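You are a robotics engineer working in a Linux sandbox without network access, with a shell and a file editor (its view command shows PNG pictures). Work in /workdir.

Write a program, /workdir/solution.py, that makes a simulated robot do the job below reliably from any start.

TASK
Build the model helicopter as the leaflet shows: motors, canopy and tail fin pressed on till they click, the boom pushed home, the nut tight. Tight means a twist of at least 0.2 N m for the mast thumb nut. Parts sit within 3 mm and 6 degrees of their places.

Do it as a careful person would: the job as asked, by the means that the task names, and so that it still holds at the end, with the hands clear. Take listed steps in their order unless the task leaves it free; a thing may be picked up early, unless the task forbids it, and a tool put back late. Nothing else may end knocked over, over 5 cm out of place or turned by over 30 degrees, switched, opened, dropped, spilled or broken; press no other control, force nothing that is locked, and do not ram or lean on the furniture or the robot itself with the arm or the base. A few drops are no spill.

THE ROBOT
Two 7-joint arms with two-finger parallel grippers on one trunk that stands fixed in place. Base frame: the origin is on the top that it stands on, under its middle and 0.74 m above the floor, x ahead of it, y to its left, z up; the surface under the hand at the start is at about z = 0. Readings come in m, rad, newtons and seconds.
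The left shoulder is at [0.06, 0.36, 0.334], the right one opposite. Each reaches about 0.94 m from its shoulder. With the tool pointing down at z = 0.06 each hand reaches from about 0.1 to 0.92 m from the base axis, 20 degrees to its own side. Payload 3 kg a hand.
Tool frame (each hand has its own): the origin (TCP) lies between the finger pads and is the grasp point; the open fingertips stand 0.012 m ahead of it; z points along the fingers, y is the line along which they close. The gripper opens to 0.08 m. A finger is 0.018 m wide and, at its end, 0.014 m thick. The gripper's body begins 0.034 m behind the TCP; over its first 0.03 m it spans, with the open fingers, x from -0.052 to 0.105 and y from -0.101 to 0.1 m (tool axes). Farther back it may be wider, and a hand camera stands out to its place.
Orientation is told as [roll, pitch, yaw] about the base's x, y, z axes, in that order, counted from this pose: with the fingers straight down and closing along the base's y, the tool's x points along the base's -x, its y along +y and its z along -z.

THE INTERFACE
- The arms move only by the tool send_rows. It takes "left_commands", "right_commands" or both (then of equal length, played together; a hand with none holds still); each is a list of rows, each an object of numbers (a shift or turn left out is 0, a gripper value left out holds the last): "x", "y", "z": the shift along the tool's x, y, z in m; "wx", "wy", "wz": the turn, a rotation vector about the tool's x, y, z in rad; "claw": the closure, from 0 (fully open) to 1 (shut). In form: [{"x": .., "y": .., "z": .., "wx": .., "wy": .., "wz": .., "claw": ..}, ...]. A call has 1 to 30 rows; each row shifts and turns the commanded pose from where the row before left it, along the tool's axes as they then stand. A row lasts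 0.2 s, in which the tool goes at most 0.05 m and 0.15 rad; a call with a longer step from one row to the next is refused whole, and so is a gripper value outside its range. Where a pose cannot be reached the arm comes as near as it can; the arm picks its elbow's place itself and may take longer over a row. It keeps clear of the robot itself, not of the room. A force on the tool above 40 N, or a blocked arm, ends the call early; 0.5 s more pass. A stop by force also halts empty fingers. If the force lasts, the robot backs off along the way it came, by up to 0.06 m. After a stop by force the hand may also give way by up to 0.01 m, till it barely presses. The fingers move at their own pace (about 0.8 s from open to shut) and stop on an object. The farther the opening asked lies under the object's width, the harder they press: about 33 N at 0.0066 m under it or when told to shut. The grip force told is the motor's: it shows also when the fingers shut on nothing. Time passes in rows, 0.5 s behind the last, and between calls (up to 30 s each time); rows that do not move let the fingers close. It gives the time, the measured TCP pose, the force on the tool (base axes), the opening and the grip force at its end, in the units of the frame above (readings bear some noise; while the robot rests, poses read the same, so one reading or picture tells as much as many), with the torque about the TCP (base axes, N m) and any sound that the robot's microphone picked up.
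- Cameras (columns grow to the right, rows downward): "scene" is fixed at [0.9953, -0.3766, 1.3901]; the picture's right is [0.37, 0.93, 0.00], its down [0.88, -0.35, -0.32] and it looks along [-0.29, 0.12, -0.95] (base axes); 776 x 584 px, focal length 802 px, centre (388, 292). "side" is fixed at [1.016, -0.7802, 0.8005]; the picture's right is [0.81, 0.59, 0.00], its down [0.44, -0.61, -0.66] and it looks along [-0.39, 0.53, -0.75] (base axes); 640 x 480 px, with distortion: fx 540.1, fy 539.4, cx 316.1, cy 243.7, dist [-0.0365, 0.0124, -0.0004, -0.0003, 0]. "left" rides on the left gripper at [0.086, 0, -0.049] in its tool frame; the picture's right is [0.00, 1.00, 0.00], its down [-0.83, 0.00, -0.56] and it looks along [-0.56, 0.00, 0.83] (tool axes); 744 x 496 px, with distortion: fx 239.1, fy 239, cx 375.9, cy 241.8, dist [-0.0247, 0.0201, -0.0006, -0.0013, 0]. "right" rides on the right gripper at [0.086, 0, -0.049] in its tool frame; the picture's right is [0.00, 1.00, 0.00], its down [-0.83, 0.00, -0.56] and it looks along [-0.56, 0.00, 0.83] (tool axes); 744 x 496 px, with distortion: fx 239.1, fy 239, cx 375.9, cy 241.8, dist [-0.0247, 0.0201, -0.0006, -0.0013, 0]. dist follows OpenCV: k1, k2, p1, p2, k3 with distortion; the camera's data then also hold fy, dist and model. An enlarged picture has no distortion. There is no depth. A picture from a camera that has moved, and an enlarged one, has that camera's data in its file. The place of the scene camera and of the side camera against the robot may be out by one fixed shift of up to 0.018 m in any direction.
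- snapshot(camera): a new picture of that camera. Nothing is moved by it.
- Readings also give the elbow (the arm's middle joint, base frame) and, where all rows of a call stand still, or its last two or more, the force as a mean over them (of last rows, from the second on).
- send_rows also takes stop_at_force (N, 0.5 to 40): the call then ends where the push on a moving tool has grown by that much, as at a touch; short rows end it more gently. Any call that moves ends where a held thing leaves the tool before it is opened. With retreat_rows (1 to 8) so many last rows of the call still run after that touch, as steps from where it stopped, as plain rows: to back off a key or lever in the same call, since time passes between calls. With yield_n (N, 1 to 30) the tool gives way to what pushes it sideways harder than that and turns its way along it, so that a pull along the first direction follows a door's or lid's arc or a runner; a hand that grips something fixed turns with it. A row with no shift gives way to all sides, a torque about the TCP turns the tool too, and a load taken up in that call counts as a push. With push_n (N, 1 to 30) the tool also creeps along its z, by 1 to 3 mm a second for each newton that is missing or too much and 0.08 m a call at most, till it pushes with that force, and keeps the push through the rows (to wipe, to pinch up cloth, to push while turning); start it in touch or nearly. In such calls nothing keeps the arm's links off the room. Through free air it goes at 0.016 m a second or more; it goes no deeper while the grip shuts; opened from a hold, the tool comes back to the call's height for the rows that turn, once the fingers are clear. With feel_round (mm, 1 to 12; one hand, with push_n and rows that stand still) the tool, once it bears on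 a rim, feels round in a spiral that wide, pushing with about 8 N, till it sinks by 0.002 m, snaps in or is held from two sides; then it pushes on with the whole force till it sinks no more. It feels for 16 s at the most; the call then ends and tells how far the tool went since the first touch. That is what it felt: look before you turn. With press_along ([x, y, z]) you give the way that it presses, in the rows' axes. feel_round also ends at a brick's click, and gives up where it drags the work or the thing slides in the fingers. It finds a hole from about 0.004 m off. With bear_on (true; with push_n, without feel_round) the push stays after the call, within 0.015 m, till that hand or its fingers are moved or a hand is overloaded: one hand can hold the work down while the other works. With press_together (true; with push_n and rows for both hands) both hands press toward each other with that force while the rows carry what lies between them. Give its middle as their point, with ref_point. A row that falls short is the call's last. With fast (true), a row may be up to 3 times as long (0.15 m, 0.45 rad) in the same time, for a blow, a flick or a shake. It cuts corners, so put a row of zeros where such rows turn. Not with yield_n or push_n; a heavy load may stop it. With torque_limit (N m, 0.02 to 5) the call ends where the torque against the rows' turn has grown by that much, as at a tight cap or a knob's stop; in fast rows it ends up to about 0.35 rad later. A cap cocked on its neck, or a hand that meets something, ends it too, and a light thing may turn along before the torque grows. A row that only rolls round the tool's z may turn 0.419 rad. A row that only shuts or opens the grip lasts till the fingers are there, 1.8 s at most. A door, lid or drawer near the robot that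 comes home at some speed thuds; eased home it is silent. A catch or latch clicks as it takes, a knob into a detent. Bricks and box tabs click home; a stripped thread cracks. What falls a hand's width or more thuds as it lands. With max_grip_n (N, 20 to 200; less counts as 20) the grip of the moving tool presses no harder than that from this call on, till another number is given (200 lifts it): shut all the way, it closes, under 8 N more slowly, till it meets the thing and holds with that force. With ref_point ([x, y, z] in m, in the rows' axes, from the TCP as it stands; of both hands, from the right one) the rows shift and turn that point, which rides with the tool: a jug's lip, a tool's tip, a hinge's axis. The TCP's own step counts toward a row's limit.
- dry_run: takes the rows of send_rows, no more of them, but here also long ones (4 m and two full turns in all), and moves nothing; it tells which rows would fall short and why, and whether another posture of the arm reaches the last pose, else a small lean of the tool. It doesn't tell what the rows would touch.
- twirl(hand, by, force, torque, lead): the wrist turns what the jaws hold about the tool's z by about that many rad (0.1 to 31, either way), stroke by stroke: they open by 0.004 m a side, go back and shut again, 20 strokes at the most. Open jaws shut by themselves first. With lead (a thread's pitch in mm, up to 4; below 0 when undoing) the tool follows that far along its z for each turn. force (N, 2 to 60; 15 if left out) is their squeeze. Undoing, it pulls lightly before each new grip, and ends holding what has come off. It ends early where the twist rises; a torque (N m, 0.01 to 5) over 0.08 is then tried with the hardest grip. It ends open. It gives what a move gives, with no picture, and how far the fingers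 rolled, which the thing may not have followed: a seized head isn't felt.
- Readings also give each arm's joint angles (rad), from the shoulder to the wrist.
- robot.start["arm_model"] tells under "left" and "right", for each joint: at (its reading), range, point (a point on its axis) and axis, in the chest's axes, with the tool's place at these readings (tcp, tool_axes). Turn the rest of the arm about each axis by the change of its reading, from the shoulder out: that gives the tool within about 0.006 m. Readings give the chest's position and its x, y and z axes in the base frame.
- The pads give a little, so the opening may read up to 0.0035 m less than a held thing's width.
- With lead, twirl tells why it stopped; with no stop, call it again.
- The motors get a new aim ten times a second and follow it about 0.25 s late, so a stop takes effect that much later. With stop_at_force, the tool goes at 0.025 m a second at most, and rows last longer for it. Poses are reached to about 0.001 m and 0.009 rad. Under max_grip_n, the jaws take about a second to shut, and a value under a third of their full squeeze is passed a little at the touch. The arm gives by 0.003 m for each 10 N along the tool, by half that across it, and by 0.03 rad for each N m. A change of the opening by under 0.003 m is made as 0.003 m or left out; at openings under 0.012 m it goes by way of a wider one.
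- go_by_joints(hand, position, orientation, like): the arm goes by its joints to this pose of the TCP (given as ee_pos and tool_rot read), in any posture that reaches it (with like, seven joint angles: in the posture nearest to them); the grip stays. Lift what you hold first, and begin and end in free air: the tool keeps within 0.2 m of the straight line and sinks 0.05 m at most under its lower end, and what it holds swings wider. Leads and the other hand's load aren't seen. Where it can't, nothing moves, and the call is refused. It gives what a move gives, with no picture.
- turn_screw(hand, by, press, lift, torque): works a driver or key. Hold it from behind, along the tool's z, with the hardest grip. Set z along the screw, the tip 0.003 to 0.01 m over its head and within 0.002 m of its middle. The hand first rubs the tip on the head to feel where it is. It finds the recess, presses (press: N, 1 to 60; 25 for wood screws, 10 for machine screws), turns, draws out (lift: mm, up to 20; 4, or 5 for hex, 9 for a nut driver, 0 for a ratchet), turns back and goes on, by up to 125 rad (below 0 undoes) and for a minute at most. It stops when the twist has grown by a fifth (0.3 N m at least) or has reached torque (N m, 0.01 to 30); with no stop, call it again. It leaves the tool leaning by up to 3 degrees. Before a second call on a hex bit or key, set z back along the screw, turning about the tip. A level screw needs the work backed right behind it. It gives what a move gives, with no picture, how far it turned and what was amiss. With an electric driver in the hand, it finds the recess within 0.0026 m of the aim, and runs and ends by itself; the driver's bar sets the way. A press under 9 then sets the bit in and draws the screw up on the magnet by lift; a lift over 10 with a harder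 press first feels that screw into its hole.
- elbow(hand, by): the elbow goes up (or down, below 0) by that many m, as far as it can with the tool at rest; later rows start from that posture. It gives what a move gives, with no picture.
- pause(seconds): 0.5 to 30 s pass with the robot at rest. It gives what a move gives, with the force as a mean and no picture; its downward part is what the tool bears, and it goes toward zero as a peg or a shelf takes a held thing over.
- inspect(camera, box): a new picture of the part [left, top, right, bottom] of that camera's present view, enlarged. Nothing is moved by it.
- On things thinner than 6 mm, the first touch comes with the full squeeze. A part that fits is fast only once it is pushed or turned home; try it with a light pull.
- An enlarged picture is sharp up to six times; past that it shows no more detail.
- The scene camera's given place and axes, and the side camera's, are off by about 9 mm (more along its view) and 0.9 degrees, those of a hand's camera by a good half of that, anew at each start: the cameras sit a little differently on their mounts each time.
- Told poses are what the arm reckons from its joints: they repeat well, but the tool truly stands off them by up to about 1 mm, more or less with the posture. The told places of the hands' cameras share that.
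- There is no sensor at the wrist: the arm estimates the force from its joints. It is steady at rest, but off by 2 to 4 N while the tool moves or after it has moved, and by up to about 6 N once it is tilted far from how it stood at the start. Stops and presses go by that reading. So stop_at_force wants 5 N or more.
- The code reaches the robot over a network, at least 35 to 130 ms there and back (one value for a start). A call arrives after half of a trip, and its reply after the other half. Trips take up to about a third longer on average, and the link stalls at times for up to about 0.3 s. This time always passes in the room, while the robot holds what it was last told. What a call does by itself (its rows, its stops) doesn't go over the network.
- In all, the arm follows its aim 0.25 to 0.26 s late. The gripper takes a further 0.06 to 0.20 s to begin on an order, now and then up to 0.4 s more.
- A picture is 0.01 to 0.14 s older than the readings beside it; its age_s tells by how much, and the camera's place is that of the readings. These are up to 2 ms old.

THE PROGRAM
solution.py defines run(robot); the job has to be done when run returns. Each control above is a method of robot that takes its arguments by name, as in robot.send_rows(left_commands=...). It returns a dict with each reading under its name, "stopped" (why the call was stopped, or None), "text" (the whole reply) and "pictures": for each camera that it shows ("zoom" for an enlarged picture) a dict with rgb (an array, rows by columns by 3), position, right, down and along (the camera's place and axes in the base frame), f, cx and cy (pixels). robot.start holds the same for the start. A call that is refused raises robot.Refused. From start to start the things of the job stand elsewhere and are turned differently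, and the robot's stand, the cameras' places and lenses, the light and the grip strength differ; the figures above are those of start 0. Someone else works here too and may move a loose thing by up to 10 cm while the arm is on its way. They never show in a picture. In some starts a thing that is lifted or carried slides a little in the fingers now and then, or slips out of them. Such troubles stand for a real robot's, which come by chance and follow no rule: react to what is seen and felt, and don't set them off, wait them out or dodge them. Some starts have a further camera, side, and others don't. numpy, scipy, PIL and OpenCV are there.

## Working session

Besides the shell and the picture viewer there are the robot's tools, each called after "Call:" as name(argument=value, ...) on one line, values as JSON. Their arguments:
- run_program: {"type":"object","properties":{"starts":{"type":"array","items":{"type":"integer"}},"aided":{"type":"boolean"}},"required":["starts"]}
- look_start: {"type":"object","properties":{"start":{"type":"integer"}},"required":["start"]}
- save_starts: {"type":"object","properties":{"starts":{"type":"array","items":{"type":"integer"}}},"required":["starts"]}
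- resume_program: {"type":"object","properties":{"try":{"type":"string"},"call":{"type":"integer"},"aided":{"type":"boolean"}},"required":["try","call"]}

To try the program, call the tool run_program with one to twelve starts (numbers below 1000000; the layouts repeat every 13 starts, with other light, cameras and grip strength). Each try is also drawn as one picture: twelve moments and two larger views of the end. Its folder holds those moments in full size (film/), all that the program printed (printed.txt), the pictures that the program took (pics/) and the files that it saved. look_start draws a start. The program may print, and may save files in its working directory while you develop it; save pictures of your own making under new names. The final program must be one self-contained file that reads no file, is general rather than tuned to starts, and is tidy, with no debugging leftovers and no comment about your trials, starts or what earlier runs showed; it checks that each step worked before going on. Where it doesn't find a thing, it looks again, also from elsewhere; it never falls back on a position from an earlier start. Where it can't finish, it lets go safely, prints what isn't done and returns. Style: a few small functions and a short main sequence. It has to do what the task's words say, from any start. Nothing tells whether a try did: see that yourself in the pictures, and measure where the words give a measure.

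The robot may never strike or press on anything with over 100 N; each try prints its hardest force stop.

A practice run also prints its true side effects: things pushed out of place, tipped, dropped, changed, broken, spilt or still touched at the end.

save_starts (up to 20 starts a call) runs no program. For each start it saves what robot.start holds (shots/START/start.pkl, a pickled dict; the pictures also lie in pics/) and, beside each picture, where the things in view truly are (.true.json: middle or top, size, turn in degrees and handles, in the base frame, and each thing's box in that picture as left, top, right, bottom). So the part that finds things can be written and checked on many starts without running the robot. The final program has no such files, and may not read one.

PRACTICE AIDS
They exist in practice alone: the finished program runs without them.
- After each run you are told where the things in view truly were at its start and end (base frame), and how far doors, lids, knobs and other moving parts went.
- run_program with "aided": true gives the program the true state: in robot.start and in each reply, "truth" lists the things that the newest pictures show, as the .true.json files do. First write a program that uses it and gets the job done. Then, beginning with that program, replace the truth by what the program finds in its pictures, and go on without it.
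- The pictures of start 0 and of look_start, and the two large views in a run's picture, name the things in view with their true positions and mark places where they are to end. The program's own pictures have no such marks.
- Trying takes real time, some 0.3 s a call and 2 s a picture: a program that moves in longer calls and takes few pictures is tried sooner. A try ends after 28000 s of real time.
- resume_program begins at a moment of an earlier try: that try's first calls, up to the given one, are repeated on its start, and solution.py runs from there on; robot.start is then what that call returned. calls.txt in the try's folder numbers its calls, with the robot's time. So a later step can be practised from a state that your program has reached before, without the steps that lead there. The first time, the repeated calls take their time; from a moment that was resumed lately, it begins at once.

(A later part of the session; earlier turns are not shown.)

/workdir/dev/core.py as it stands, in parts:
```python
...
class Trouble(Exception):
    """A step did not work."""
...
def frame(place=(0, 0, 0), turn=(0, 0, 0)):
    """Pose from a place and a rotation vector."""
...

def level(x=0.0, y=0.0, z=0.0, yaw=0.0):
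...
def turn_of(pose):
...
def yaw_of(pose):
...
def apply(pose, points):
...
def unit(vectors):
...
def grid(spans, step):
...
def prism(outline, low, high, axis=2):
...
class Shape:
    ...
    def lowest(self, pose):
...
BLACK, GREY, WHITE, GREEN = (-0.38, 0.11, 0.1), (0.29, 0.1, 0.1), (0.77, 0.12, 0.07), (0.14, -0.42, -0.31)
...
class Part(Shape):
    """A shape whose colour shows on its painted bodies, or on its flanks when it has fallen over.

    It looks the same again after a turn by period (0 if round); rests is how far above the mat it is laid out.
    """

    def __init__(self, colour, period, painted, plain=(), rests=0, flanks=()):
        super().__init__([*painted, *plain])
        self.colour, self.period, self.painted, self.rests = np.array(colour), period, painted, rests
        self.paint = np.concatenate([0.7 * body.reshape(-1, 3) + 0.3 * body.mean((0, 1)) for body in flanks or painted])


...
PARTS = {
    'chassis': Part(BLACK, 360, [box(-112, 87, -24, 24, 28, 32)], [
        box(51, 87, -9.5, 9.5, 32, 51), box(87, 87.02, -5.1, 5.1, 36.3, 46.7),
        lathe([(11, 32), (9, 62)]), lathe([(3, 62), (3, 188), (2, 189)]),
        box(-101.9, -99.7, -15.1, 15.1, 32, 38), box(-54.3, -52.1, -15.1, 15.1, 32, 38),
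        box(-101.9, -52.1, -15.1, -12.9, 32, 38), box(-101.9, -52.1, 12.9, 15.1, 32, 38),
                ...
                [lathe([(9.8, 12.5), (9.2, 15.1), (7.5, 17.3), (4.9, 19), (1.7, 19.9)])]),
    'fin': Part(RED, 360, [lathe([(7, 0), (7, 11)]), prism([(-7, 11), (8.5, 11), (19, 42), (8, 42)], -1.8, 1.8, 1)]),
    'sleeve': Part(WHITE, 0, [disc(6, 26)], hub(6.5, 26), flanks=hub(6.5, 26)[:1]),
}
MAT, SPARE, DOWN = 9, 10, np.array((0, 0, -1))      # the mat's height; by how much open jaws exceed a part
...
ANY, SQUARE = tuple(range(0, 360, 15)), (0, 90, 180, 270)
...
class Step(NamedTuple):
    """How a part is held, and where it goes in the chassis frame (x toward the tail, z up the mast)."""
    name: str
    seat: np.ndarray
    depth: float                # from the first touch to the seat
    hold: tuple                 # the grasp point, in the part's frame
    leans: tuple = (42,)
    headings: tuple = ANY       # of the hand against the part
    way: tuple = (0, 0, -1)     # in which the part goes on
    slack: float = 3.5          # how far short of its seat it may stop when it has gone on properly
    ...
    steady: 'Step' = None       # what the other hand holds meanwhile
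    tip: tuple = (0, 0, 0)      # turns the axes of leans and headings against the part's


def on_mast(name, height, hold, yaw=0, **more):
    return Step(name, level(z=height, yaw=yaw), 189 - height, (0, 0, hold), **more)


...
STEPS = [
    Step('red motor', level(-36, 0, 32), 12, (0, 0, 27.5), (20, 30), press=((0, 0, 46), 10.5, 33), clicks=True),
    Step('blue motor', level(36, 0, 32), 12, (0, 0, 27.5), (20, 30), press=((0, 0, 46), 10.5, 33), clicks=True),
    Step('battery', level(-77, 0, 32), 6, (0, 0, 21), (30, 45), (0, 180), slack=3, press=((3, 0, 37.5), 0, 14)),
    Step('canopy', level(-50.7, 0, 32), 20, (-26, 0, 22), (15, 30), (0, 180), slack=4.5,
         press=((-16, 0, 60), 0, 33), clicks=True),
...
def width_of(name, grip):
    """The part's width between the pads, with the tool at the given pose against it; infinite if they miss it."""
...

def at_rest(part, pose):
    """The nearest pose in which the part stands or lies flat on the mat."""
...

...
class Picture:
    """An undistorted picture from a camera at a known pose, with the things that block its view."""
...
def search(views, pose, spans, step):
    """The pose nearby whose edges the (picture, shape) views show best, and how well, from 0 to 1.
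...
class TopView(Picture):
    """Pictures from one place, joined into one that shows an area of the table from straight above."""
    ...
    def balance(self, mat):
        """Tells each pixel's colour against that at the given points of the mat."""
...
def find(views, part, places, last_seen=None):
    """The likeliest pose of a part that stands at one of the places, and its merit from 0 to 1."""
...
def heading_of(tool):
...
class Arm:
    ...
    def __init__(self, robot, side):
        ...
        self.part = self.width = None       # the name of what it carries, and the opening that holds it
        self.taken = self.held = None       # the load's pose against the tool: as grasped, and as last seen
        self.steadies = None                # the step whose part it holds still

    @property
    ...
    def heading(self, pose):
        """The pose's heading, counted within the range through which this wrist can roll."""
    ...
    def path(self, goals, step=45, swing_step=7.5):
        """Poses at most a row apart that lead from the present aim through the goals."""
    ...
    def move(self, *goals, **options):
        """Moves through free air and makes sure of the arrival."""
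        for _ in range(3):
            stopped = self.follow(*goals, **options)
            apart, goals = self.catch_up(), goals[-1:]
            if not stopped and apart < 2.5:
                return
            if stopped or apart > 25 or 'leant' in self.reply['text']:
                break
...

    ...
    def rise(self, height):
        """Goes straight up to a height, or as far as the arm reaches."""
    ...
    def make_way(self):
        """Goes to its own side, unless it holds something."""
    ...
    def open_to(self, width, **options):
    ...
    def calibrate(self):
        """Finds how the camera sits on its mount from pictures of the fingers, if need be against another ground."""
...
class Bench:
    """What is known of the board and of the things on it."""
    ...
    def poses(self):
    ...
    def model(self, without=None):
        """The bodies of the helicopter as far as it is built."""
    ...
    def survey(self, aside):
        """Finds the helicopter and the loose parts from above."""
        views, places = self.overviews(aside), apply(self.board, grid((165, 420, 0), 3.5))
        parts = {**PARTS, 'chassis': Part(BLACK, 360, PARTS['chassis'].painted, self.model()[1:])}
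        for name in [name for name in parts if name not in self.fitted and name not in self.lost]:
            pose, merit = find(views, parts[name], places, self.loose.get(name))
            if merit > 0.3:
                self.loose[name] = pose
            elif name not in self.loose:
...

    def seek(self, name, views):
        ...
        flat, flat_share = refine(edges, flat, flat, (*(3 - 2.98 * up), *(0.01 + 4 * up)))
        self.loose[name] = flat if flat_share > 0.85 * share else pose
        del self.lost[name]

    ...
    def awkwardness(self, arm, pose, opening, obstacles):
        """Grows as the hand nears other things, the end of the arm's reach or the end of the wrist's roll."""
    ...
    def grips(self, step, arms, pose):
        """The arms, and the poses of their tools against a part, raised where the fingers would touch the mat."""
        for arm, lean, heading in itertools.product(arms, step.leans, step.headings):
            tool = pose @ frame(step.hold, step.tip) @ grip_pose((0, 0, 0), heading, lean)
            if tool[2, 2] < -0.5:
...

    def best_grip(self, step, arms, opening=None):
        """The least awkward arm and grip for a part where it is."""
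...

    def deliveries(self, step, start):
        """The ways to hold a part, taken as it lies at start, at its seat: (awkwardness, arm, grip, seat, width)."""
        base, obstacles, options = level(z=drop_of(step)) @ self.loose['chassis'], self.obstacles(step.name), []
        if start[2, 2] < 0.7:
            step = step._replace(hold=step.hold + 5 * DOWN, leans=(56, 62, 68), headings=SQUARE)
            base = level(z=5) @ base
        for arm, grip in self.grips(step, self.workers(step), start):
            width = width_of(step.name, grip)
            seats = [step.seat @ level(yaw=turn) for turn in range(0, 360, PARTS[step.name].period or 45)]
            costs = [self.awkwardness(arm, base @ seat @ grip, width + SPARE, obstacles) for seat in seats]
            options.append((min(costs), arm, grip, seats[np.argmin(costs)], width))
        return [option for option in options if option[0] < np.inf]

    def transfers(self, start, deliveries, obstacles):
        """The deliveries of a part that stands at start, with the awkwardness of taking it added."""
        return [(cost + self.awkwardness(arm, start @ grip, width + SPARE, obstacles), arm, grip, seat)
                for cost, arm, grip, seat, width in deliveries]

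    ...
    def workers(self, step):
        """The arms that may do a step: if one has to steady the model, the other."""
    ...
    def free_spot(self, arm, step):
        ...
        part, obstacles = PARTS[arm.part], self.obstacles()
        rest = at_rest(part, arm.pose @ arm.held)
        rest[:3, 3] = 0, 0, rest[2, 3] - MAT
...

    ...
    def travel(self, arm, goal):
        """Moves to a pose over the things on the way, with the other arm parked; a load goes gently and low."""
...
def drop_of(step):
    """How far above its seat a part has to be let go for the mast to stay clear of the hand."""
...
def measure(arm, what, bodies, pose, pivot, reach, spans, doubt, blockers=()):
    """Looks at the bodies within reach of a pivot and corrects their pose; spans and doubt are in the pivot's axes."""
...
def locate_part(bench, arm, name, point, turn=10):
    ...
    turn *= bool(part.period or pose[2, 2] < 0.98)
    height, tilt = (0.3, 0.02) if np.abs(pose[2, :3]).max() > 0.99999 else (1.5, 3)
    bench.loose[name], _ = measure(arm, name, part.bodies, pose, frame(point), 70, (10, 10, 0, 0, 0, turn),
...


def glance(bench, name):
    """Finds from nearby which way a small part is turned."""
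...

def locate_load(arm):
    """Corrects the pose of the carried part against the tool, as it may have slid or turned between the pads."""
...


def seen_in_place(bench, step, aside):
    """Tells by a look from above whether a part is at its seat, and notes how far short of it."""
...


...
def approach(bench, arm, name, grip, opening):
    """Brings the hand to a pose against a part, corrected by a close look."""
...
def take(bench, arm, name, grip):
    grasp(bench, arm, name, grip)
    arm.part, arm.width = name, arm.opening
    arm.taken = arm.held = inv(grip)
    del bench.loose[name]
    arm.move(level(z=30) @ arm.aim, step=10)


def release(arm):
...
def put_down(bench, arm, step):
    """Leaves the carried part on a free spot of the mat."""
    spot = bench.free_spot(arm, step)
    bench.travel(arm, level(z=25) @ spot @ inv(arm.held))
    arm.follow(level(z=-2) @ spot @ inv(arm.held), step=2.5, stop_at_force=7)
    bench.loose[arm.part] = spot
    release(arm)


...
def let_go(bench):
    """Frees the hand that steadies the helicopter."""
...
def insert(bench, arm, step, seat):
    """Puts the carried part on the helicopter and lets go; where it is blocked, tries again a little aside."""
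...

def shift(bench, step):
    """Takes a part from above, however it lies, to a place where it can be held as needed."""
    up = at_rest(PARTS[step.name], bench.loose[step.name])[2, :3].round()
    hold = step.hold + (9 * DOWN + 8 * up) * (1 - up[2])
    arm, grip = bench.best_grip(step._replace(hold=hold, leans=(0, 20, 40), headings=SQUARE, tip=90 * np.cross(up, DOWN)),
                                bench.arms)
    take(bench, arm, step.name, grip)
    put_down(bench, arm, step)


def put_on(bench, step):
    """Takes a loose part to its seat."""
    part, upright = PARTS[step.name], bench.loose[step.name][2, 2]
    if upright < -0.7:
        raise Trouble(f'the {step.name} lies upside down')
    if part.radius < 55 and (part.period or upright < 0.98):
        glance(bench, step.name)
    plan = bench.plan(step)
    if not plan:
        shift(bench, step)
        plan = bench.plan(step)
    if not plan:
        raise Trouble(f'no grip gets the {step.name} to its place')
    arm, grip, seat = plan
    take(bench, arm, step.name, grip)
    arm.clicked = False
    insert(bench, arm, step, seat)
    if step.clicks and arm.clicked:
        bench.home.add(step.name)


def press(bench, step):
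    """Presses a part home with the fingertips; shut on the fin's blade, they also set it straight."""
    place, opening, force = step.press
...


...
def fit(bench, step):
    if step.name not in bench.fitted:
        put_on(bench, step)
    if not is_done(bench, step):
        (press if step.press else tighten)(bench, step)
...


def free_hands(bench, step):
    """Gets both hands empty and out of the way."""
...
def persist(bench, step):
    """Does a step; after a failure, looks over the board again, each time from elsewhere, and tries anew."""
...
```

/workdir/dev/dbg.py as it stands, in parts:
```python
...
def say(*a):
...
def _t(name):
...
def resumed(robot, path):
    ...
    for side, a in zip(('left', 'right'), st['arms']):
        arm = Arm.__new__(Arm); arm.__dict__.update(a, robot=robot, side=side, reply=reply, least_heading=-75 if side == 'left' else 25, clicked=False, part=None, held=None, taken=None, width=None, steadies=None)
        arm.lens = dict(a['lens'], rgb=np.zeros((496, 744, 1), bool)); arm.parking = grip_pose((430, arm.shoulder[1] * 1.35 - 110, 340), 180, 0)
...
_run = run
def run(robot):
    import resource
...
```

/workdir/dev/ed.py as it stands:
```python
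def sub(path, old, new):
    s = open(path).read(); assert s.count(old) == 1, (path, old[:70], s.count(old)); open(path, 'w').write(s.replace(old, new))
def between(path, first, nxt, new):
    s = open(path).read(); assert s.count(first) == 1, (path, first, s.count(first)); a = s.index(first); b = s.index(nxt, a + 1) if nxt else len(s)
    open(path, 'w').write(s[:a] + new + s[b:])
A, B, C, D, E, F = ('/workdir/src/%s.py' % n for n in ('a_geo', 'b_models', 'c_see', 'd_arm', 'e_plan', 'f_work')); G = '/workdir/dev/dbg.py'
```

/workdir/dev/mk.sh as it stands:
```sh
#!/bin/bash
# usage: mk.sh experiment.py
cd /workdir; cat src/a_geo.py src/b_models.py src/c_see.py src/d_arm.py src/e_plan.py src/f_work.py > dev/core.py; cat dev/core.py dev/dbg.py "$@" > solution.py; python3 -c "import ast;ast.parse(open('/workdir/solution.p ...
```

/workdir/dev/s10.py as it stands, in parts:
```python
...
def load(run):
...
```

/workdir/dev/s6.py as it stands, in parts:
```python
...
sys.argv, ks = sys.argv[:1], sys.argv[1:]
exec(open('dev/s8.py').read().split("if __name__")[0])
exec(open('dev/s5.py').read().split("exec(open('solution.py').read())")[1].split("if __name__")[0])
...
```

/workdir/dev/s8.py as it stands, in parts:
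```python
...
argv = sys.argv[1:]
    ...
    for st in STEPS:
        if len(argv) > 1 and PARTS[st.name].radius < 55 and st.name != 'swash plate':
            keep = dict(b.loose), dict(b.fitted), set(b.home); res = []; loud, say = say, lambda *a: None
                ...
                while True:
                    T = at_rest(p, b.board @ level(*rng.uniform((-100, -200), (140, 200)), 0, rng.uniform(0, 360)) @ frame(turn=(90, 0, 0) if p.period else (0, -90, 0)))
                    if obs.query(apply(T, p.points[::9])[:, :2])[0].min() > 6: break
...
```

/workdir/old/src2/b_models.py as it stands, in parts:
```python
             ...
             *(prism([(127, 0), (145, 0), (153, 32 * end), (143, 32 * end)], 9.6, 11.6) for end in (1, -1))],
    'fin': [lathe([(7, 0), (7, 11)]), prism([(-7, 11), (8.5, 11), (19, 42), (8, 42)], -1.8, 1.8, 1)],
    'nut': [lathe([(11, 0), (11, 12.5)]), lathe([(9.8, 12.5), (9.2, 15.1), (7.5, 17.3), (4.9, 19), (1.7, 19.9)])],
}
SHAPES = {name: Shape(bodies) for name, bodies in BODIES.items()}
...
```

View /workdir/m.png

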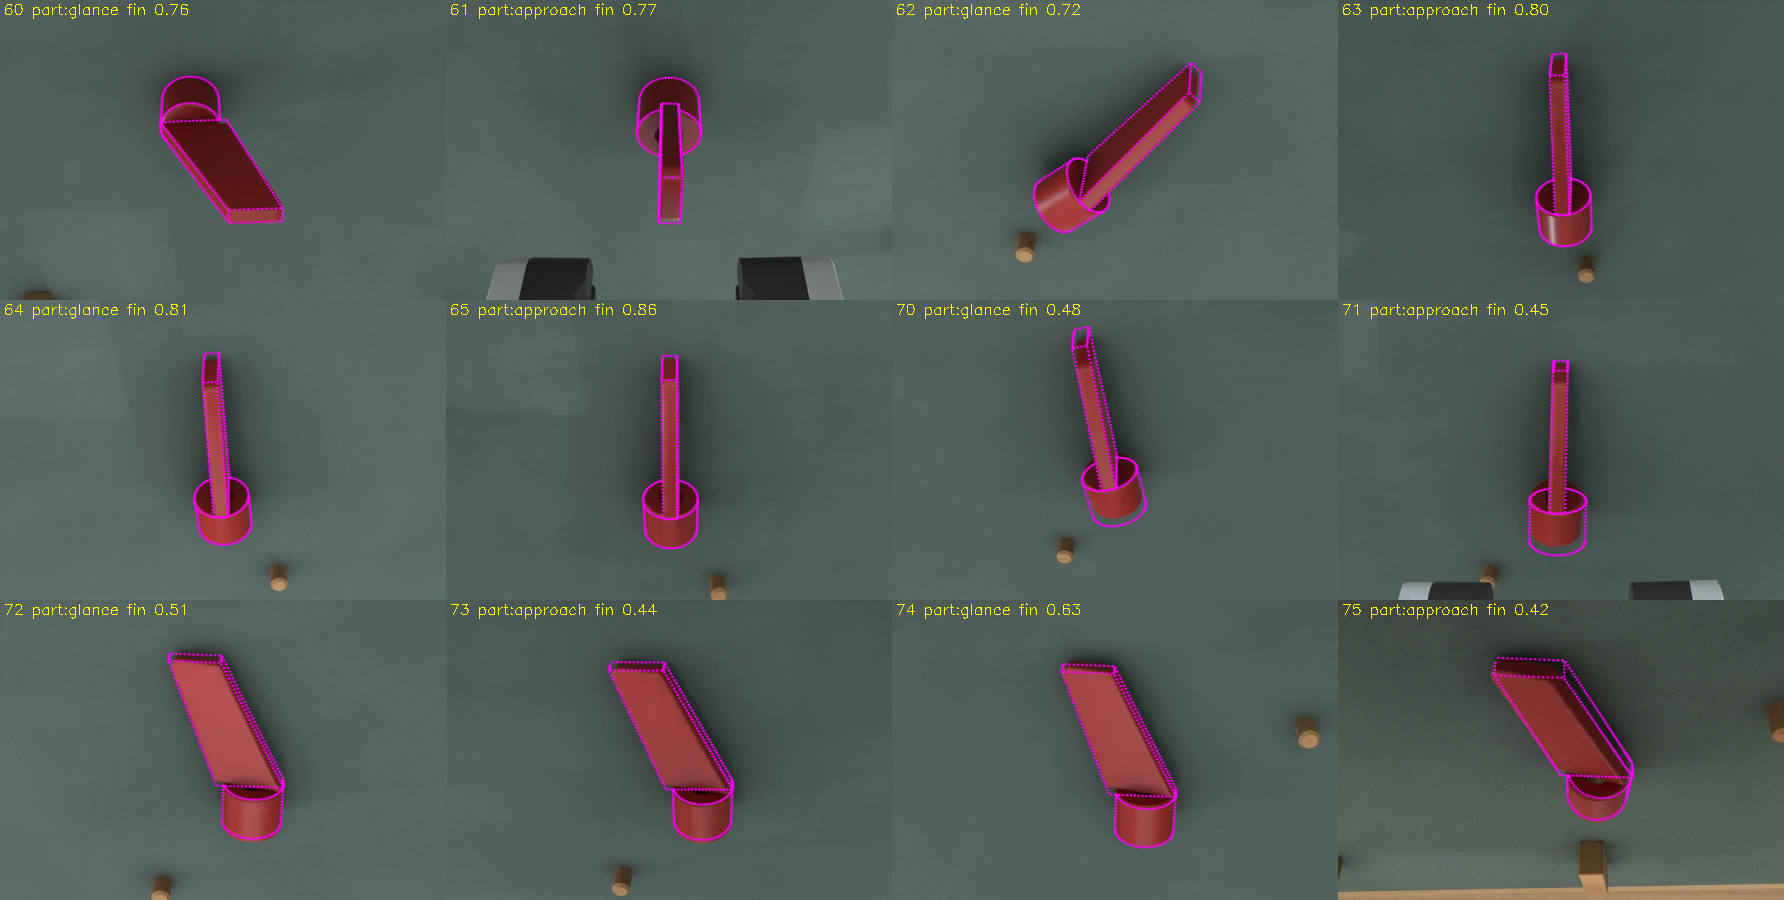

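```bash
cd /workdir; cat > /tmp/e1.py <<'EOF'
exec(open('/workdir/dev/ed.py').read())
# where the load came from
sub(D, """        self.taken = self.held = None       # the load's pose against the tool: as grasped, and as last seen
""", """        self.taken = self.held = None       # the load's pose against the tool: as grasped, and as last seen
        self.source = None                  # the pose in which the load was found
""")
sub(F, """    arm.part, arm.width = name, arm.opening
    arm.taken = arm.held = inv(grip)
    del bench.loose[name]
""", """    arm.part, arm.width, arm.source = name, arm.opening, bench.loose.pop(name)
    arm.taken = arm.held = inv(grip)
""")
sub(E, "rest = at_rest(part, arm.pose @ arm.held)", "rest = at_rest(part, arm.source)")
# the helicopter is sought widely around its last place
sub(E, """        parts = {**PARTS, 'chassis': Part(BLACK, 360, PARTS['chassis'].painted, self.model()[1:])}
""", """        parts = {**PARTS, 'chassis': Part(BLACK, 360, PARTS['chassis'].painted, self.model()[1:])}
        if self.fitted:
            edges = [(view, parts['chassis']) for view in views]
            self.loose['chassis'], _ = search(edges, self.loose['chassis'], (110, 110, 0, 0, 0, 50), 5)
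""")
sub(E, """        self.loose[name] = flat if flat_share > 0.85 * share else pose
""", """        lies_flat = flat_share > 0.85 * share and (name != 'fin' or not has_fallen(pose))
        self.loose[name] = flat if lies_flat else pose
""")
between(E, "    def deliveries(self, step, start):", "    def transfers(", '''    def deliveries(self, step, start):
        """The ways to hold a part, taken as it lies at start, at its seat: (awkwardness, arm, grip, seat, width)."""
        base, obstacles, options = level(z=drop_of(step)) @ self.loose['chassis'], self.obstacles(step.name), []
        period = PARTS[step.name].period or 45
        if has_fallen(start):
            tilt, under = np.degrees([np.arccos(start[2, 2]), np.arctan2(-start[2, 1], -start[2, 0])])
            step = step._replace(hold=step.hold + 5 * DOWN, leans=tilt - (34, 28, 22), headings=(under,))
            base, period = level(z=5) @ base, 15 if step.name == 'fin' else period
        for arm, grip in self.grips(step, self.workers(step), start):
            width = width_of(step.name, grip)
            seats = [step.seat @ level(yaw=turn) for turn in range(0, 360, period)]
            costs = [self.awkwardness(arm, base @ seat @ grip, width + SPARE, obstacles) for seat in seats]
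            options.append((min(costs), arm, grip, seats[np.argmin(costs)], width))
        return [option for option in options if option[0] < np.inf]

''')
sub(B, "def at_rest(part, pose):", '''def has_fallen(pose):
    return pose[2, 2] < 0.7


def at_rest(part, pose):''')
between(F, "def locate_load(arm):", "def seen_in_place(", '''def locate_load(arm, slid=12):
    """Corrects the pose of the carried part against the tool, as it may have slid or turned between the pads."""
    part, pads = PARTS[arm.part], level(*arm.pose[:3, 3], heading_of(arm.pose))
    turn = np.radians(15) * min(part.radius, 110) * bool(part.period)
    cocked = 8 * bool(part.period and has_fallen(arm.source))
    pose, picture = measure(arm, arm.part, part.bodies, arm.pose @ arm.taken, pads, 110 if part.period else 30,
                            (12, 0, slid, cocked, 6 if part.period else 2, turn),
                            (2, 0.2 + cocked / 4, slid / 8, 0.1 + cocked, 2, 10 if turn else 0.02))
    arm.held = inv(picture.tool) @ pose


''')
sub(F, "bench.travel(arm, level(z=25) @ spot @ inv(arm.held))", "bench.travel(arm, level(z=40) @ spot @ inv(arm.held))")
sub(F, """    bench.loose[arm.part] = spot
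""", """    bench.loose[arm.part] = spot
""")
between(F, "def put_on(bench, step):", "def press(bench, step):", '''def put_on(bench, step):
    """Takes a loose part to its seat, or else to a place from which it can be taken there."""
    part, upright = PARTS[step.name], bench.loose[step.name][2, 2]
    if upright < -0.7:
        raise Trouble(f'the {step.name} lies upside down')
    if part.radius < 55 and (part.period or upright < 0.98):
        glance(bench, step.name)
    plan = bench.plan(step)
    if not plan:
        return shift(bench, step)
    arm, grip, seat = plan
    take(bench, arm, step.name, grip)
    arm.clicked = False
    insert(bench, arm, step, seat)
    if step.clicks and arm.clicked:
        bench.home.add(step.name)
    elif step.name == 'fin' and has_fallen(arm.source):      # it stands on its peg now, but not yet the right way round
        bench.loose[step.name] = bench.loose['chassis'] @ seat
        del bench.fitted[step.name]
        let_go(bench)


''')
sub(F, """    if step.name not in bench.fitted:
        put_on(bench, step)
    if not is_done""", """    for _ in range(3):
        if step.name not in bench.fitted:
            put_on(bench, step)
    if step.name not in bench.fitted:
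        raise Trouble(f'no grip gets the {step.name} to its place')
    if not is_done""")
sub(F, """                arm.part, arm.width = name, arm.opening
                put_down(bench, arm, step)
""", """                arm.part, arm.width = name, arm.opening
                arm.rise(arm.aim[2, 3] + 40)
                with contextlib.suppress(Trouble):
                    locate_load(arm, 40)
                put_down(bench, arm, step)
""")
between(F, "def run(robot):", None, '''def withdraw(bench, step):
    """Empties and parks both hands."""
    for _ in range(3):
        with contextlib.suppress(Trouble, bench.refused):
            free_hands(bench, step)
            for arm in bench.arms:
                arm.make_way()
            return


def run(robot):
    bench, left = Bench(robot), list(STEPS)
    try:
        for arm in bench.arms:
            arm.calibrate()
        while left:
            persist(bench, left[0])
            left.pop(0)
    except (Trouble, robot.Refused) as trouble:
        print(f'Not done: {", ".join(step.name for step in left)}; {trouble}.')
    withdraw(bench, left[0] if left else None)
''')
EOF
python3 /tmp/e1.py && dev/mk.sh && sed -i 's/held=None, taken=None/held=None, source=None, taken=None/' dev/dbg.py && cat dev/s9.py | head -40
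```

```text
import sys,pickle,glob,json,numpy as np,cv2
sys.path.insert(0,'/workdir/dev'); from core import *
np.set_printoptions(suppress=True,precision=2,linewidth=200)
run='/workdir/runs/'+sys.argv[1]
st=sorted((pickle.load(open(f,'rb')) for f in glob.glob(run+'/state_*.pkl')),key=lambda s:s[0])[0][1]
def view(first,arm,y):
    tiles=[]
    for n in range(first,first+4):
        j=json.load(open(f'{run}/pics/{n:03d}_zoom.json')); j['rgb']=cv2.imread(f'{run}/pics/{n:03d}_zoom.png')[...,::-1]
        tiles.append(Picture(j,camera_pose(j)@st['arms'][arm]['correction']))
    v=TopView(tiles,(310,y-380),(500,760)); v.balance(apply(st['board'],grid((150,400,0),10))); return v
places=apply(st['board'],grid((165,420,0),3.5)); ims=[]
for first in (26,40):
    v=view(first,1,-380); p=PARTS['canopy']
    for pose,m in v.candidates(p,level(),places):
        pose0=pose
        for span,step in ((8,2),(4.5,1.5),(1,1)): pose,a=search([(v,p)],pose,(span,span,0,0,0,span),step)
        print(first,'%.2f'%m,pose0[:2,3],'%.0f'%yaw_of(pose0),'->',pose[:2,3],'%.0f'%yaw_of(pose),'%.2f'%a)
    c=v.project(np.array([697,-363,20.])).astype(int)
    ims.append(np.hstack([v.rgb[c[1]-120:c[1]+80,c[0]-150:c[0]+250].clip(0,255),np.repeat(255*v.likeness(p)[c[1]-120:c[1]+80,c[0]-150:c[0]+250,None],3,2)]))
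cv2.imwrite('/workdir/m.png',cv2.resize(np.vstack(ims)[...,::-1].astype(np.uint8),None,fx=1.5,fy=1.5))
```

```bash
cd /workdir; cat > /tmp/e2.py <<'EOF'
exec(open('/workdir/dev/ed.py').read())
sub(B, """    It looks the same again after a turn by period (0 if round); rests is how far above the mat it is laid out.
    \"\"\"

    def __init__(self, colour, period, painted, plain=(), rests=0, flanks=()):
        super().__init__([*painted, *plain])
        self.colour, self.period, self.painted, self.rests = np.array(colour), period, painted, rests
""", """    It looks the same again after a turn by period (0 if round); rests is how far above the mat it is laid out;
    each of the stances is a direction in it that can point up while it lies still.
    \"\"\"

    def __init__(self, colour, period, painted, plain=(), rests=0, flanks=(), stances=(*np.eye(3), *-np.eye(3))):
        super().__init__([*painted, *plain])
        self.colour, self.period, self.painted, self.rests = np.array(colour), period, painted, rests
        self.stances = unit(np.array(stances))
""")
sub(B, """prism([(-7, 11), (8.5, 11), (19, 42), (8, 42)], -1.8, 1.8, 1)]),
""", """prism([(-7, 11), (8.5, 11), (19, 42), (8, 42)], -1.8, 1.8, 1)],
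                stances=[(0, 0, 1), (-1, 0, 0.3), (-0.29, 1, 0), (-0.29, -1, 0)]),
""")
sub(B, """    tip: tuple = (0, 0, 0)      # turns the axes of leans and headings against the part's
""", """
    def lying(self, pose, leans):
        \"\"\"The step for a part that has fallen over: held across its axis, with the leans told against the mat.\"\"\"
        tilt, under = np.degrees([np.arccos(pose[2, 2]), np.arctan2(-pose[2, 1], -pose[2, 0])])
        return self._replace(hold=self.hold + 5 * DOWN, leans=tilt + leans, headings=(under,))
""")
between(B, "def at_rest(part, pose):", None, '''def at_rest(part, pose):
    """The nearest pose in which the part stands or lies still on the mat."""
    upward, middle = max(part.stances @ pose[:3, :3].T, key=lambda way: way[2]), apply(pose, part.points.mean(0))
    pose = frame(middle, unit(np.cross(DOWN, upward)) * np.degrees(np.arccos(min(1, upward[2])))) @ frame(-middle) @ pose
    return level(z=MAT - part.lowest(pose)) @ pose
''')
sub(E, """        lies_flat = flat_share > 0.85 * share and (name != 'fin' or not has_fallen(pose))
        self.loose[name] = flat if lies_flat else pose
""", """        self.loose[name] = at_rest(part, flat) if flat_share > 0.85 * share else pose
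""")
sub(E, "frame(step.hold, step.tip)", "frame(step.hold)")
sub(E, """            tilt, under = np.degrees([np.arccos(start[2, 2]), np.arctan2(-start[2, 1], -start[2, 0])])
            step = step._replace(hold=step.hold + 5 * DOWN, leans=tilt - (34, 28, 22), headings=(under,))
            base, period = level(z=5) @ base, 15 if step.name == 'fin' else period
""", """            step, base, period = step.lying(start, (-34, -28, -22)), level(z=5) @ base, 15 if step.name == 'fin' else period
""")
sub(F, "if np.abs(pose[2, :3]).max() > 0.99999 else", "if (part.stances @ pose[2, :3]).max() > 0.99999 else")
between(F, "def shift(bench, step):", "def put_on(", '''def shift(bench, step):
    """Takes a part from above, however it lies, to a place where it can be held as needed."""
    pose = bench.loose[step.name]
    anyhow = step.lying(pose, (-20, 0, 20, 40)) if has_fallen(pose) else step._replace(leans=(0, 20, 40), headings=SQUARE)
    arm, grip = bench.best_grip(anyhow, bench.arms)
    take(bench, arm, step.name, grip)
    put_down(bench, arm, step)


''')
EOF
python3 /tmp/e2.py && dev/mk.sh && cat > dev/s11.py <<'EOF'
# offline: survey of the saved seek views (chassis re-finding and the lost part)
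import sys,pickle,glob,time,numpy as np,cv2
sys.path.insert(0,'/workdir/dev'); from core import *
np.set_printoptions(suppress=True,precision=1,linewidth=200)
def views_of(S):
    out=[]
    for png,f,c,pose,un in S['views']:
        v=TopView.__new__(TopView); Picture.__init__(v,dict(rgb=cv2.imdecode(png,1).astype(np.float32),f=f,cx=c[0],cy=c[1]),pose)
        v.balance(apply(S['state']['board'],grid((150,400,0),10))); out.append(v)
    return out
rng=np.random.default_rng(0)
for f in sorted(glob.glob('/workdir/runs/02[6-9]*/seek_*.pkl'))[int(sys.argv[1])::int(sys.argv[2])]:
    S=pickle.load(open(f,'rb')); st=S['state']
    if not st['fitted']: continue
    b=Bench.__new__(Bench); b.__dict__.update({k:v for k,v in st.items() if k!='arms'}); views=views_of(S)
    true=b.loose['chassis'] @ level(yaw=180*(yaw_of(b.loose['chassis'])<0))
    model=Part(BLACK,360,PARTS['chassis'].painted,b.model()[1:]); out=[]; t=time.time()
    for d,w in ((0,0),(30,4),(95,9)):
        a=rng.uniform(0,6.3); start=frame((d*np.cos(a),d*np.sin(a),0))@true@level(yaw=w*rng.choice((-1,1)))
        pose,sc=search([(v,model) for v in views],start,(110,110,0,0,0,50),5)
        pose,m=find(views,model,apply(b.board,grid((165,420,0),3.5)),pose)
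        out.append('%.2f %.2f e%.0f w%.0f'%(sc,m,norm((pose-true)[:2,3]),yaw_of(inv(true)@pose)))
    print(f[14:],len(b.fitted),out,'%.0fs'%((time.time()-t)/3),flush=True)
EOF
export OMP_NUM_THREADS=1 OPENBLAS_NUM_THREADS=1; (timeout 560 python3 dev/s11.py 0 2 > /tmp/a.txt 2>&1 &  timeout 560 python3 dev/s11.py 1 2 > /tmp/b.txt 2>&1; wait); sort /tmp/a.txt /tmp/b.txt
```

```text
026_start103/seek_100.pkl 1 ['0.96 0.63 e0 w-0', '0.94 0.64 e0 w0', '0.89 0.64 e0 w0'] 5s
026_start103/seek_186.pkl 2 ['0.98 0.66 e0 w-0', '0.93 0.65 e0 w-0', '0.90 0.64 e1 w-0'] 5s
026_start103/seek_261.pkl 3 ['0.96 0.65 e0 w0', '0.93 0.65 e0 w0', '0.90 0.65 e1 w-1'] 6s
026_start103/seek_396.pkl 6 ['0.95 0.64 e0 w-0', '0.93 0.62 e1 w0', '0.88 0.63 e2 w2'] 11s
026_start103/seek_543.pkl 8 ['0.96 0.65 e0 w0', '0.91 0.65 e1 w0', '0.88 0.63 e1 w0'] 16s
026_start103/seek_701.pkl 11 ['0.92 0.63 e0 w0', '0.90 0.63 e0 w0', '0.87 0.63 e0 w0'] 22s
026_start104/seek_139.pkl 1 ['0.97 0.66 e0 w0', '0.93 0.63 e1 w-1', '0.93 0.63 e1 w1'] 4s
026_start104/seek_238.pkl 2 ['0.96 0.61 e0 w0', '0.91 0.63 e2 w-1', '0.91 0.62 e1 w-1'] 5s
026_start104/seek_260.pkl 2 ['0.73 0.60 e0 w0', '0.71 0.61 e1 w1', '0.71 0.63 e1 w1'] 4s
026_start104/seek_296.pkl 2 ['0.96 0.65 e1 w0', '0.94 0.65 e1 w1', '0.95 0.65 e1 w1'] 5s
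026_start104/seek_441.pkl 5 ['0.95 0.64 e0 w-0', '0.95 0.64 e1 w0', '0.91 0.62 e2 w1'] 8s
026_start104/seek_685.pkl 9 ['0.93 0.60 e1 w-0', '0.91 0.60 e2 w-0', '0.88 0.62 e1 w0'] 15s
026_start104/seek_751.pkl 10 ['0.95 0.60 e0 w-0', '0.89 0.60 e0 w0', '0.87 0.61 e1 w0'] 19s
026_start104/seek_845.pkl 12 ['0.89 0.64 e1 w-0', '0.90 0.65 e1 w-0', '0.87 0.63 e0 w0'] 26s
026_start105/seek_287.pkl 4 ['0.98 0.68 e0 w0', '0.94 0.67 e1 w-1', '0.69 0.66 e1 w1'] 7s
026_start105/seek_400.pkl 7 ['0.97 0.68 e0 w-0', '0.92 0.67 e1 w-0', '0.86 0.67 e0 w-0'] 13s
026_start105/seek_528.pkl 8 ['0.97 0.66 e1 w-0', '0.96 0.67 e1 w-0', '0.84 0.67 e1 w-0'] 15s
026_start105/seek_572.pkl 8 ['0.98 0.65 e0 w0', '0.95 0.63 e1 w0', '0.85 0.64 e1 w0'] 15s
026_start105/seek_614.pkl 8 ['0.97 0.64 e0 w0', '0.91 0.64 e1 w0', '0.91 0.65 e1 w0'] 15s
026_start105/seek_655.pkl 8 ['0.97 0.66 e0 w0', '0.93 0.68 e1 w-0', '0.86 0.67 e1 w0'] 15s
026_start105/seek_697.pkl 8 ['0.97 0.67 e0 w0', '0.95 0.65 e1 w0', '0.92 0.66 e1 w0'] 13s
026_start105/seek_739.pkl 8 ['0.97 0.63 e0 w0', '0.95 0.66 e0 w0', '0.83 0.65 e0 w-0'] 15s
026_start14/seek_209.pkl 3 ['0.92 0.60 e1 w-0', '0.91 0.60 e1 w0', '0.64 0.59 e1 w-0'] 5s
026_start18/seek_598.pkl 13 ['0.95 0.57 e0 w0', '0.89 0.56 e1 w-0', '0.85 0.55 e0 w-0'] 29s
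026_start21/seek_99.pkl 1 ['0.97 0.60 e0 w0', '0.93 0.59 e1 w0', '0.94 0.59 e0 w0'] 4s
027_start200/seek_588.pkl 13 ['0.91 0.56 e0 w-0', '0.88 0.57 e1 w-0', '0.83 0.55 e1 w0'] 31s
027_start206/seek_159.pkl 2 ['0.96 0.59 e0 w-0', '0.90 0.59 e0 w-0', '0.91 0.60 e1 w0'] 4s
027_start206/seek_199.pkl 2 ['0.71 0.54 e1 w0', '0.69 0.54 e1 w0', '0.67 0.56 e1 w0'] 4s
027_start208/seek_156.pkl 2 ['0.90 0.65 e0 w-0', '0.90 0.64 e1 w1', '0.89 0.66 e0 w0'] 5s
028_start308/seek_105.pkl 1 ['0.93 0.63 e0 w0', '0.90 0.64 e1 w-0', '0.92 0.64 e2 w-2'] 4s
028_start309/seek_418.pkl 8 ['0.95 0.66 e0 w1', '0.93 0.65 e1 w1', '0.92 0.64 e1 w0'] 15s
```

```bash
cd /workdir; python3 - <<'EOF'
exec(open('/workdir/dev/ed.py').read())
sub('dev/s8.py', "frame(turn=(90, 0, 0) if p.period else (0, -90, 0)))", "frame(turn=[(90, 0, 0), (-90, 0, 0), (0, 80, 0)][n % (3 if st.name == 'fin' else 2)] if p.period else (0, -90, 0)))")
sub('dev/s8.py', "if len(argv) > 1 and PARTS[st.name].radius < 55 and st.name != 'swash plate':", "if len(argv) > 1 and PARTS[st.name].radius < 55 and st.name not in ('swash plate', 'white gear', 'grey gear') and (len(argv) < 3 or st.name in argv[2:]):")
EOF
export OMP_NUM_THREADS=1 OPENBLAS_NUM_THREADS=1; (timeout 570 python3 dev/s8.py 0 6 > /tmp/a.txt 2>&1 &  timeout 570 python3 dev/s8.py 8 6 > /tmp/b.txt 2>&1; wait); grep -v "^  \|^==" /tmp/a.txt | cut -c1-200;  grep -v "^  \|^==" /tmp/b.txt | cut -c1-200; rm -f state_*.pkl
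```

```text
survey 34s
red motor ['R', 'D', 'D', 'D', 'R', 'x:no hand can ge']
blue motor ['D', 'D', 'D', 'R', 'x:no hand can ge', 'x:no hand can ge']
battery ['x:no grip gets t', 'x:no grip gets t', 'x:no hand can ge', 'x:no grip gets t', 'x:no hand can ge', 'x:no grip gets t']
fin ['R', 'x:no hand can ge', 'x:no hand can ge', 'D', 'R', 'R']
sleeve ['x:no hand can ge', 'x:no grip gets t', 'x:no hand can ge', 'x:no hand can ge', 'R', 'x:no hand can ge']
nut ['D', 'x:no hand can ge', 'D', 'D', 'x:no hand can ge', 'x:no hand can ge']
survey 39s
red motor ['R', 'D', 'D', 'D', 'D', 'R']
blue motor ['x:no hand can ge', 'D', 'D', 'D', 'R', 'x:no hand can ge']
battery ['x:no hand can ge', 'x:no grip gets t', 'x:no grip gets t', 'x:no grip gets t', 'x:no hand can ge', 'x:no grip gets t']
fin ['D', 'R', 'D', 'x:no hand can ge', 'x:no hand can ge', 'D']
sleeve ['x:no hand can ge', 'x:no hand can ge', 'R', 'x:no hand can ge', 'x:no hand can ge', 'D']
nut ['x:no hand can ge', 'R', 'x:no hand can ge', 'x:no hand can ge', 'R', 'x:no hand can ge']
```

```bash
cd /workdir; cat > /tmp/e3.py <<'EOF'
exec(open('/workdir/dev/ed.py').read())
between(B, "\n    def lying(self, pose, leans):", "\n\ndef on_mast(", '''    tip: tuple = (0, 0, 0)      # turns the axes of leans and headings against the part's

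    def lying(self, pose, lower):
        """The step for a part that has fallen over: held that much lower, with heading 0 toward its top."""
        toward_top = level(yaw=np.degrees(np.arctan2(pose[1, 2], pose[0, 2])))
        return self._replace(hold=self.hold + lower * DOWN, tip=turn_of(inv(pose) @ toward_top))
''')
sub(E, "frame(step.hold)", "frame(step.hold, step.tip)")
sub(E, """            step, base, period = step.lying(start, (-34, -28, -22)), level(z=5) @ base, 15 if step.name == 'fin' else period
""", """            step = step.lying(start, 5)._replace(leans=(-34, -28, -22), headings=(0,))
            base, period = level(z=5) @ base, 15 if step.name == 'fin' else period
""")
between(F, "    pose = bench.loose[step.name]\n    anyhow", "    take(bench, arm, step.name, grip)\n    put_down", '''    anyhow = step.lying(bench.loose[step.name], 9) if has_fallen(bench.loose[step.name]) else step
    arm, grip = bench.best_grip(anyhow._replace(leans=(0, 20, 40), headings=SQUARE), bench.arms)
''')
EOF
python3 /tmp/e3.py && dev/mk.sh; export OMP_NUM_THREADS=1 OPENBLAS_NUM_THREADS=1; (timeout 570 python3 dev/s8.py 0 6 > /tmp/a.txt 2>&1 &  timeout 570 python3 dev/s8.py 8 6 > /tmp/b.txt 2>&1; wait); grep -v "^  \|^==" /tmp/a.txt | cut -c1-200;  grep -v "^  \|^==" /tmp/b.txt | cut -c1-200; rm -f state_*.pkl
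```

```text
survey 37s
red motor ['R', 'D', 'D', 'D', 'R', 'x:no hand can ge']
blue motor ['D', 'D', 'D', 'R', 'R', 'R']
battery ['x:no grip gets t', 'x:no grip gets t', 'x:no grip gets t', 'x:no grip gets t', 'x:no grip gets t', 'x:no hand can ge']
fin ['R', 'x:no hand can ge', 'x:no hand can ge', 'D', 'R', 'R']
sleeve ['x:no hand can ge', 'R', 'x:no hand can ge', 'R', 'R', 'R']
nut ['D', 'R', 'D', 'D', 'x:no hand can ge', 'x:no hand can ge']
survey 42s
red motor ['R', 'D', 'D', 'D', 'D', 'R']
blue motor ['x:no hand can ge', 'D', 'D', 'D', 'R', 'R']
battery ['x:no grip gets t', 'x:no grip gets t', 'x:no grip gets t', 'x:no grip gets t', 'x:no grip gets t', 'x:no grip gets t']
fin ['D', 'R', 'D', 'x:no hand can ge', 'x:no hand can ge', 'D']
sleeve ['x:no hand can ge', 'R', 'R', 'R', 'x:no hand can ge', 'D']
nut ['x:no hand can ge', 'R', 'x:no hand can ge', 'x:no hand can ge', 'R', 'x:no hand can ge']
```

```bash
cd /workdir; cat > dev/z1.py <<'EOF'

import os
K = int(os.getcwd().split('start')[-1].split('_')[0].split('/')[0]) if 'start' in os.getcwd() else 0
def _run(robot):
    global press
    rng = np.random.default_rng(K); S = {s.name: s for s in STEPS}; fin = S['fin']
    b = Bench(robot)
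    for arm in b.arms: arm.calibrate()
    for n in ('battery', 'canopy', 'boom'): persist(b, S[n])
    home = b.loose['fin'][:3, 3].copy(); real = press
    for k in range(4):
        kind = (k + K) % 4 if k else K % 4
        if 'fin' in b.fitted: b.loose['fin'] = b.poses()['fin']; del b.fitted['fin']; b.home.discard('fin')
        glance(b, 'fin')
        arm, grip = b.best_grip(fin, b.arms[:1]); say('TRIAL', k, ['side+', 'side-', 'edge', 'blade'][kind])
        if kind == 3:
            approach(b, arm, 'fin', level(9, 0, 24) @ grip, 20); arm.open_to(0)
            arm.part, arm.width, arm.source = 'fin', arm.opening, b.loose.pop('fin'); arm.taken = arm.held = inv(grip)
            arm.move(level(z=12) @ arm.aim, step=10)
        else:
            take(b, arm, 'fin', grip)
            place = home * (1, 1, 0) + (rng.uniform(0, 50), rng.uniform(-30, 50), 20)
            yaw = yaw_of(arm.pose @ arm.held) + rng.uniform(-10, 120) * (1 if arm.heading(arm.pose) < 120 else -1)
            pose = level(*place, yaw) @ frame(turn=[(24, 0, 0), (-24, 0, 0), (0, 20, 0)][kind])
            b.travel(arm, level(z=40) @ pose @ inv(arm.held)); arm.move(level(z=-4) @ pose @ inv(arm.held), step=10)
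            arm.part = None; arm.open_to(50); arm.move(level(z=60) @ arm.aim); b.lost['fin'] = pose
        press = real if k == 3 else lambda b, s: b.home.add('fin')
        try:
            free_hands(b, fin); b.survey(0); persist(b, fin); say('END-TRIAL ok', k, kind, _t('fin'), _t('chassis'))
        except Trouble as e:
            say('END-TRIAL failed', k, kind, e); break
    withdraw(b, fin)
EOF
dev/mk.sh dev/z1.py
```

```text
(no output)
```

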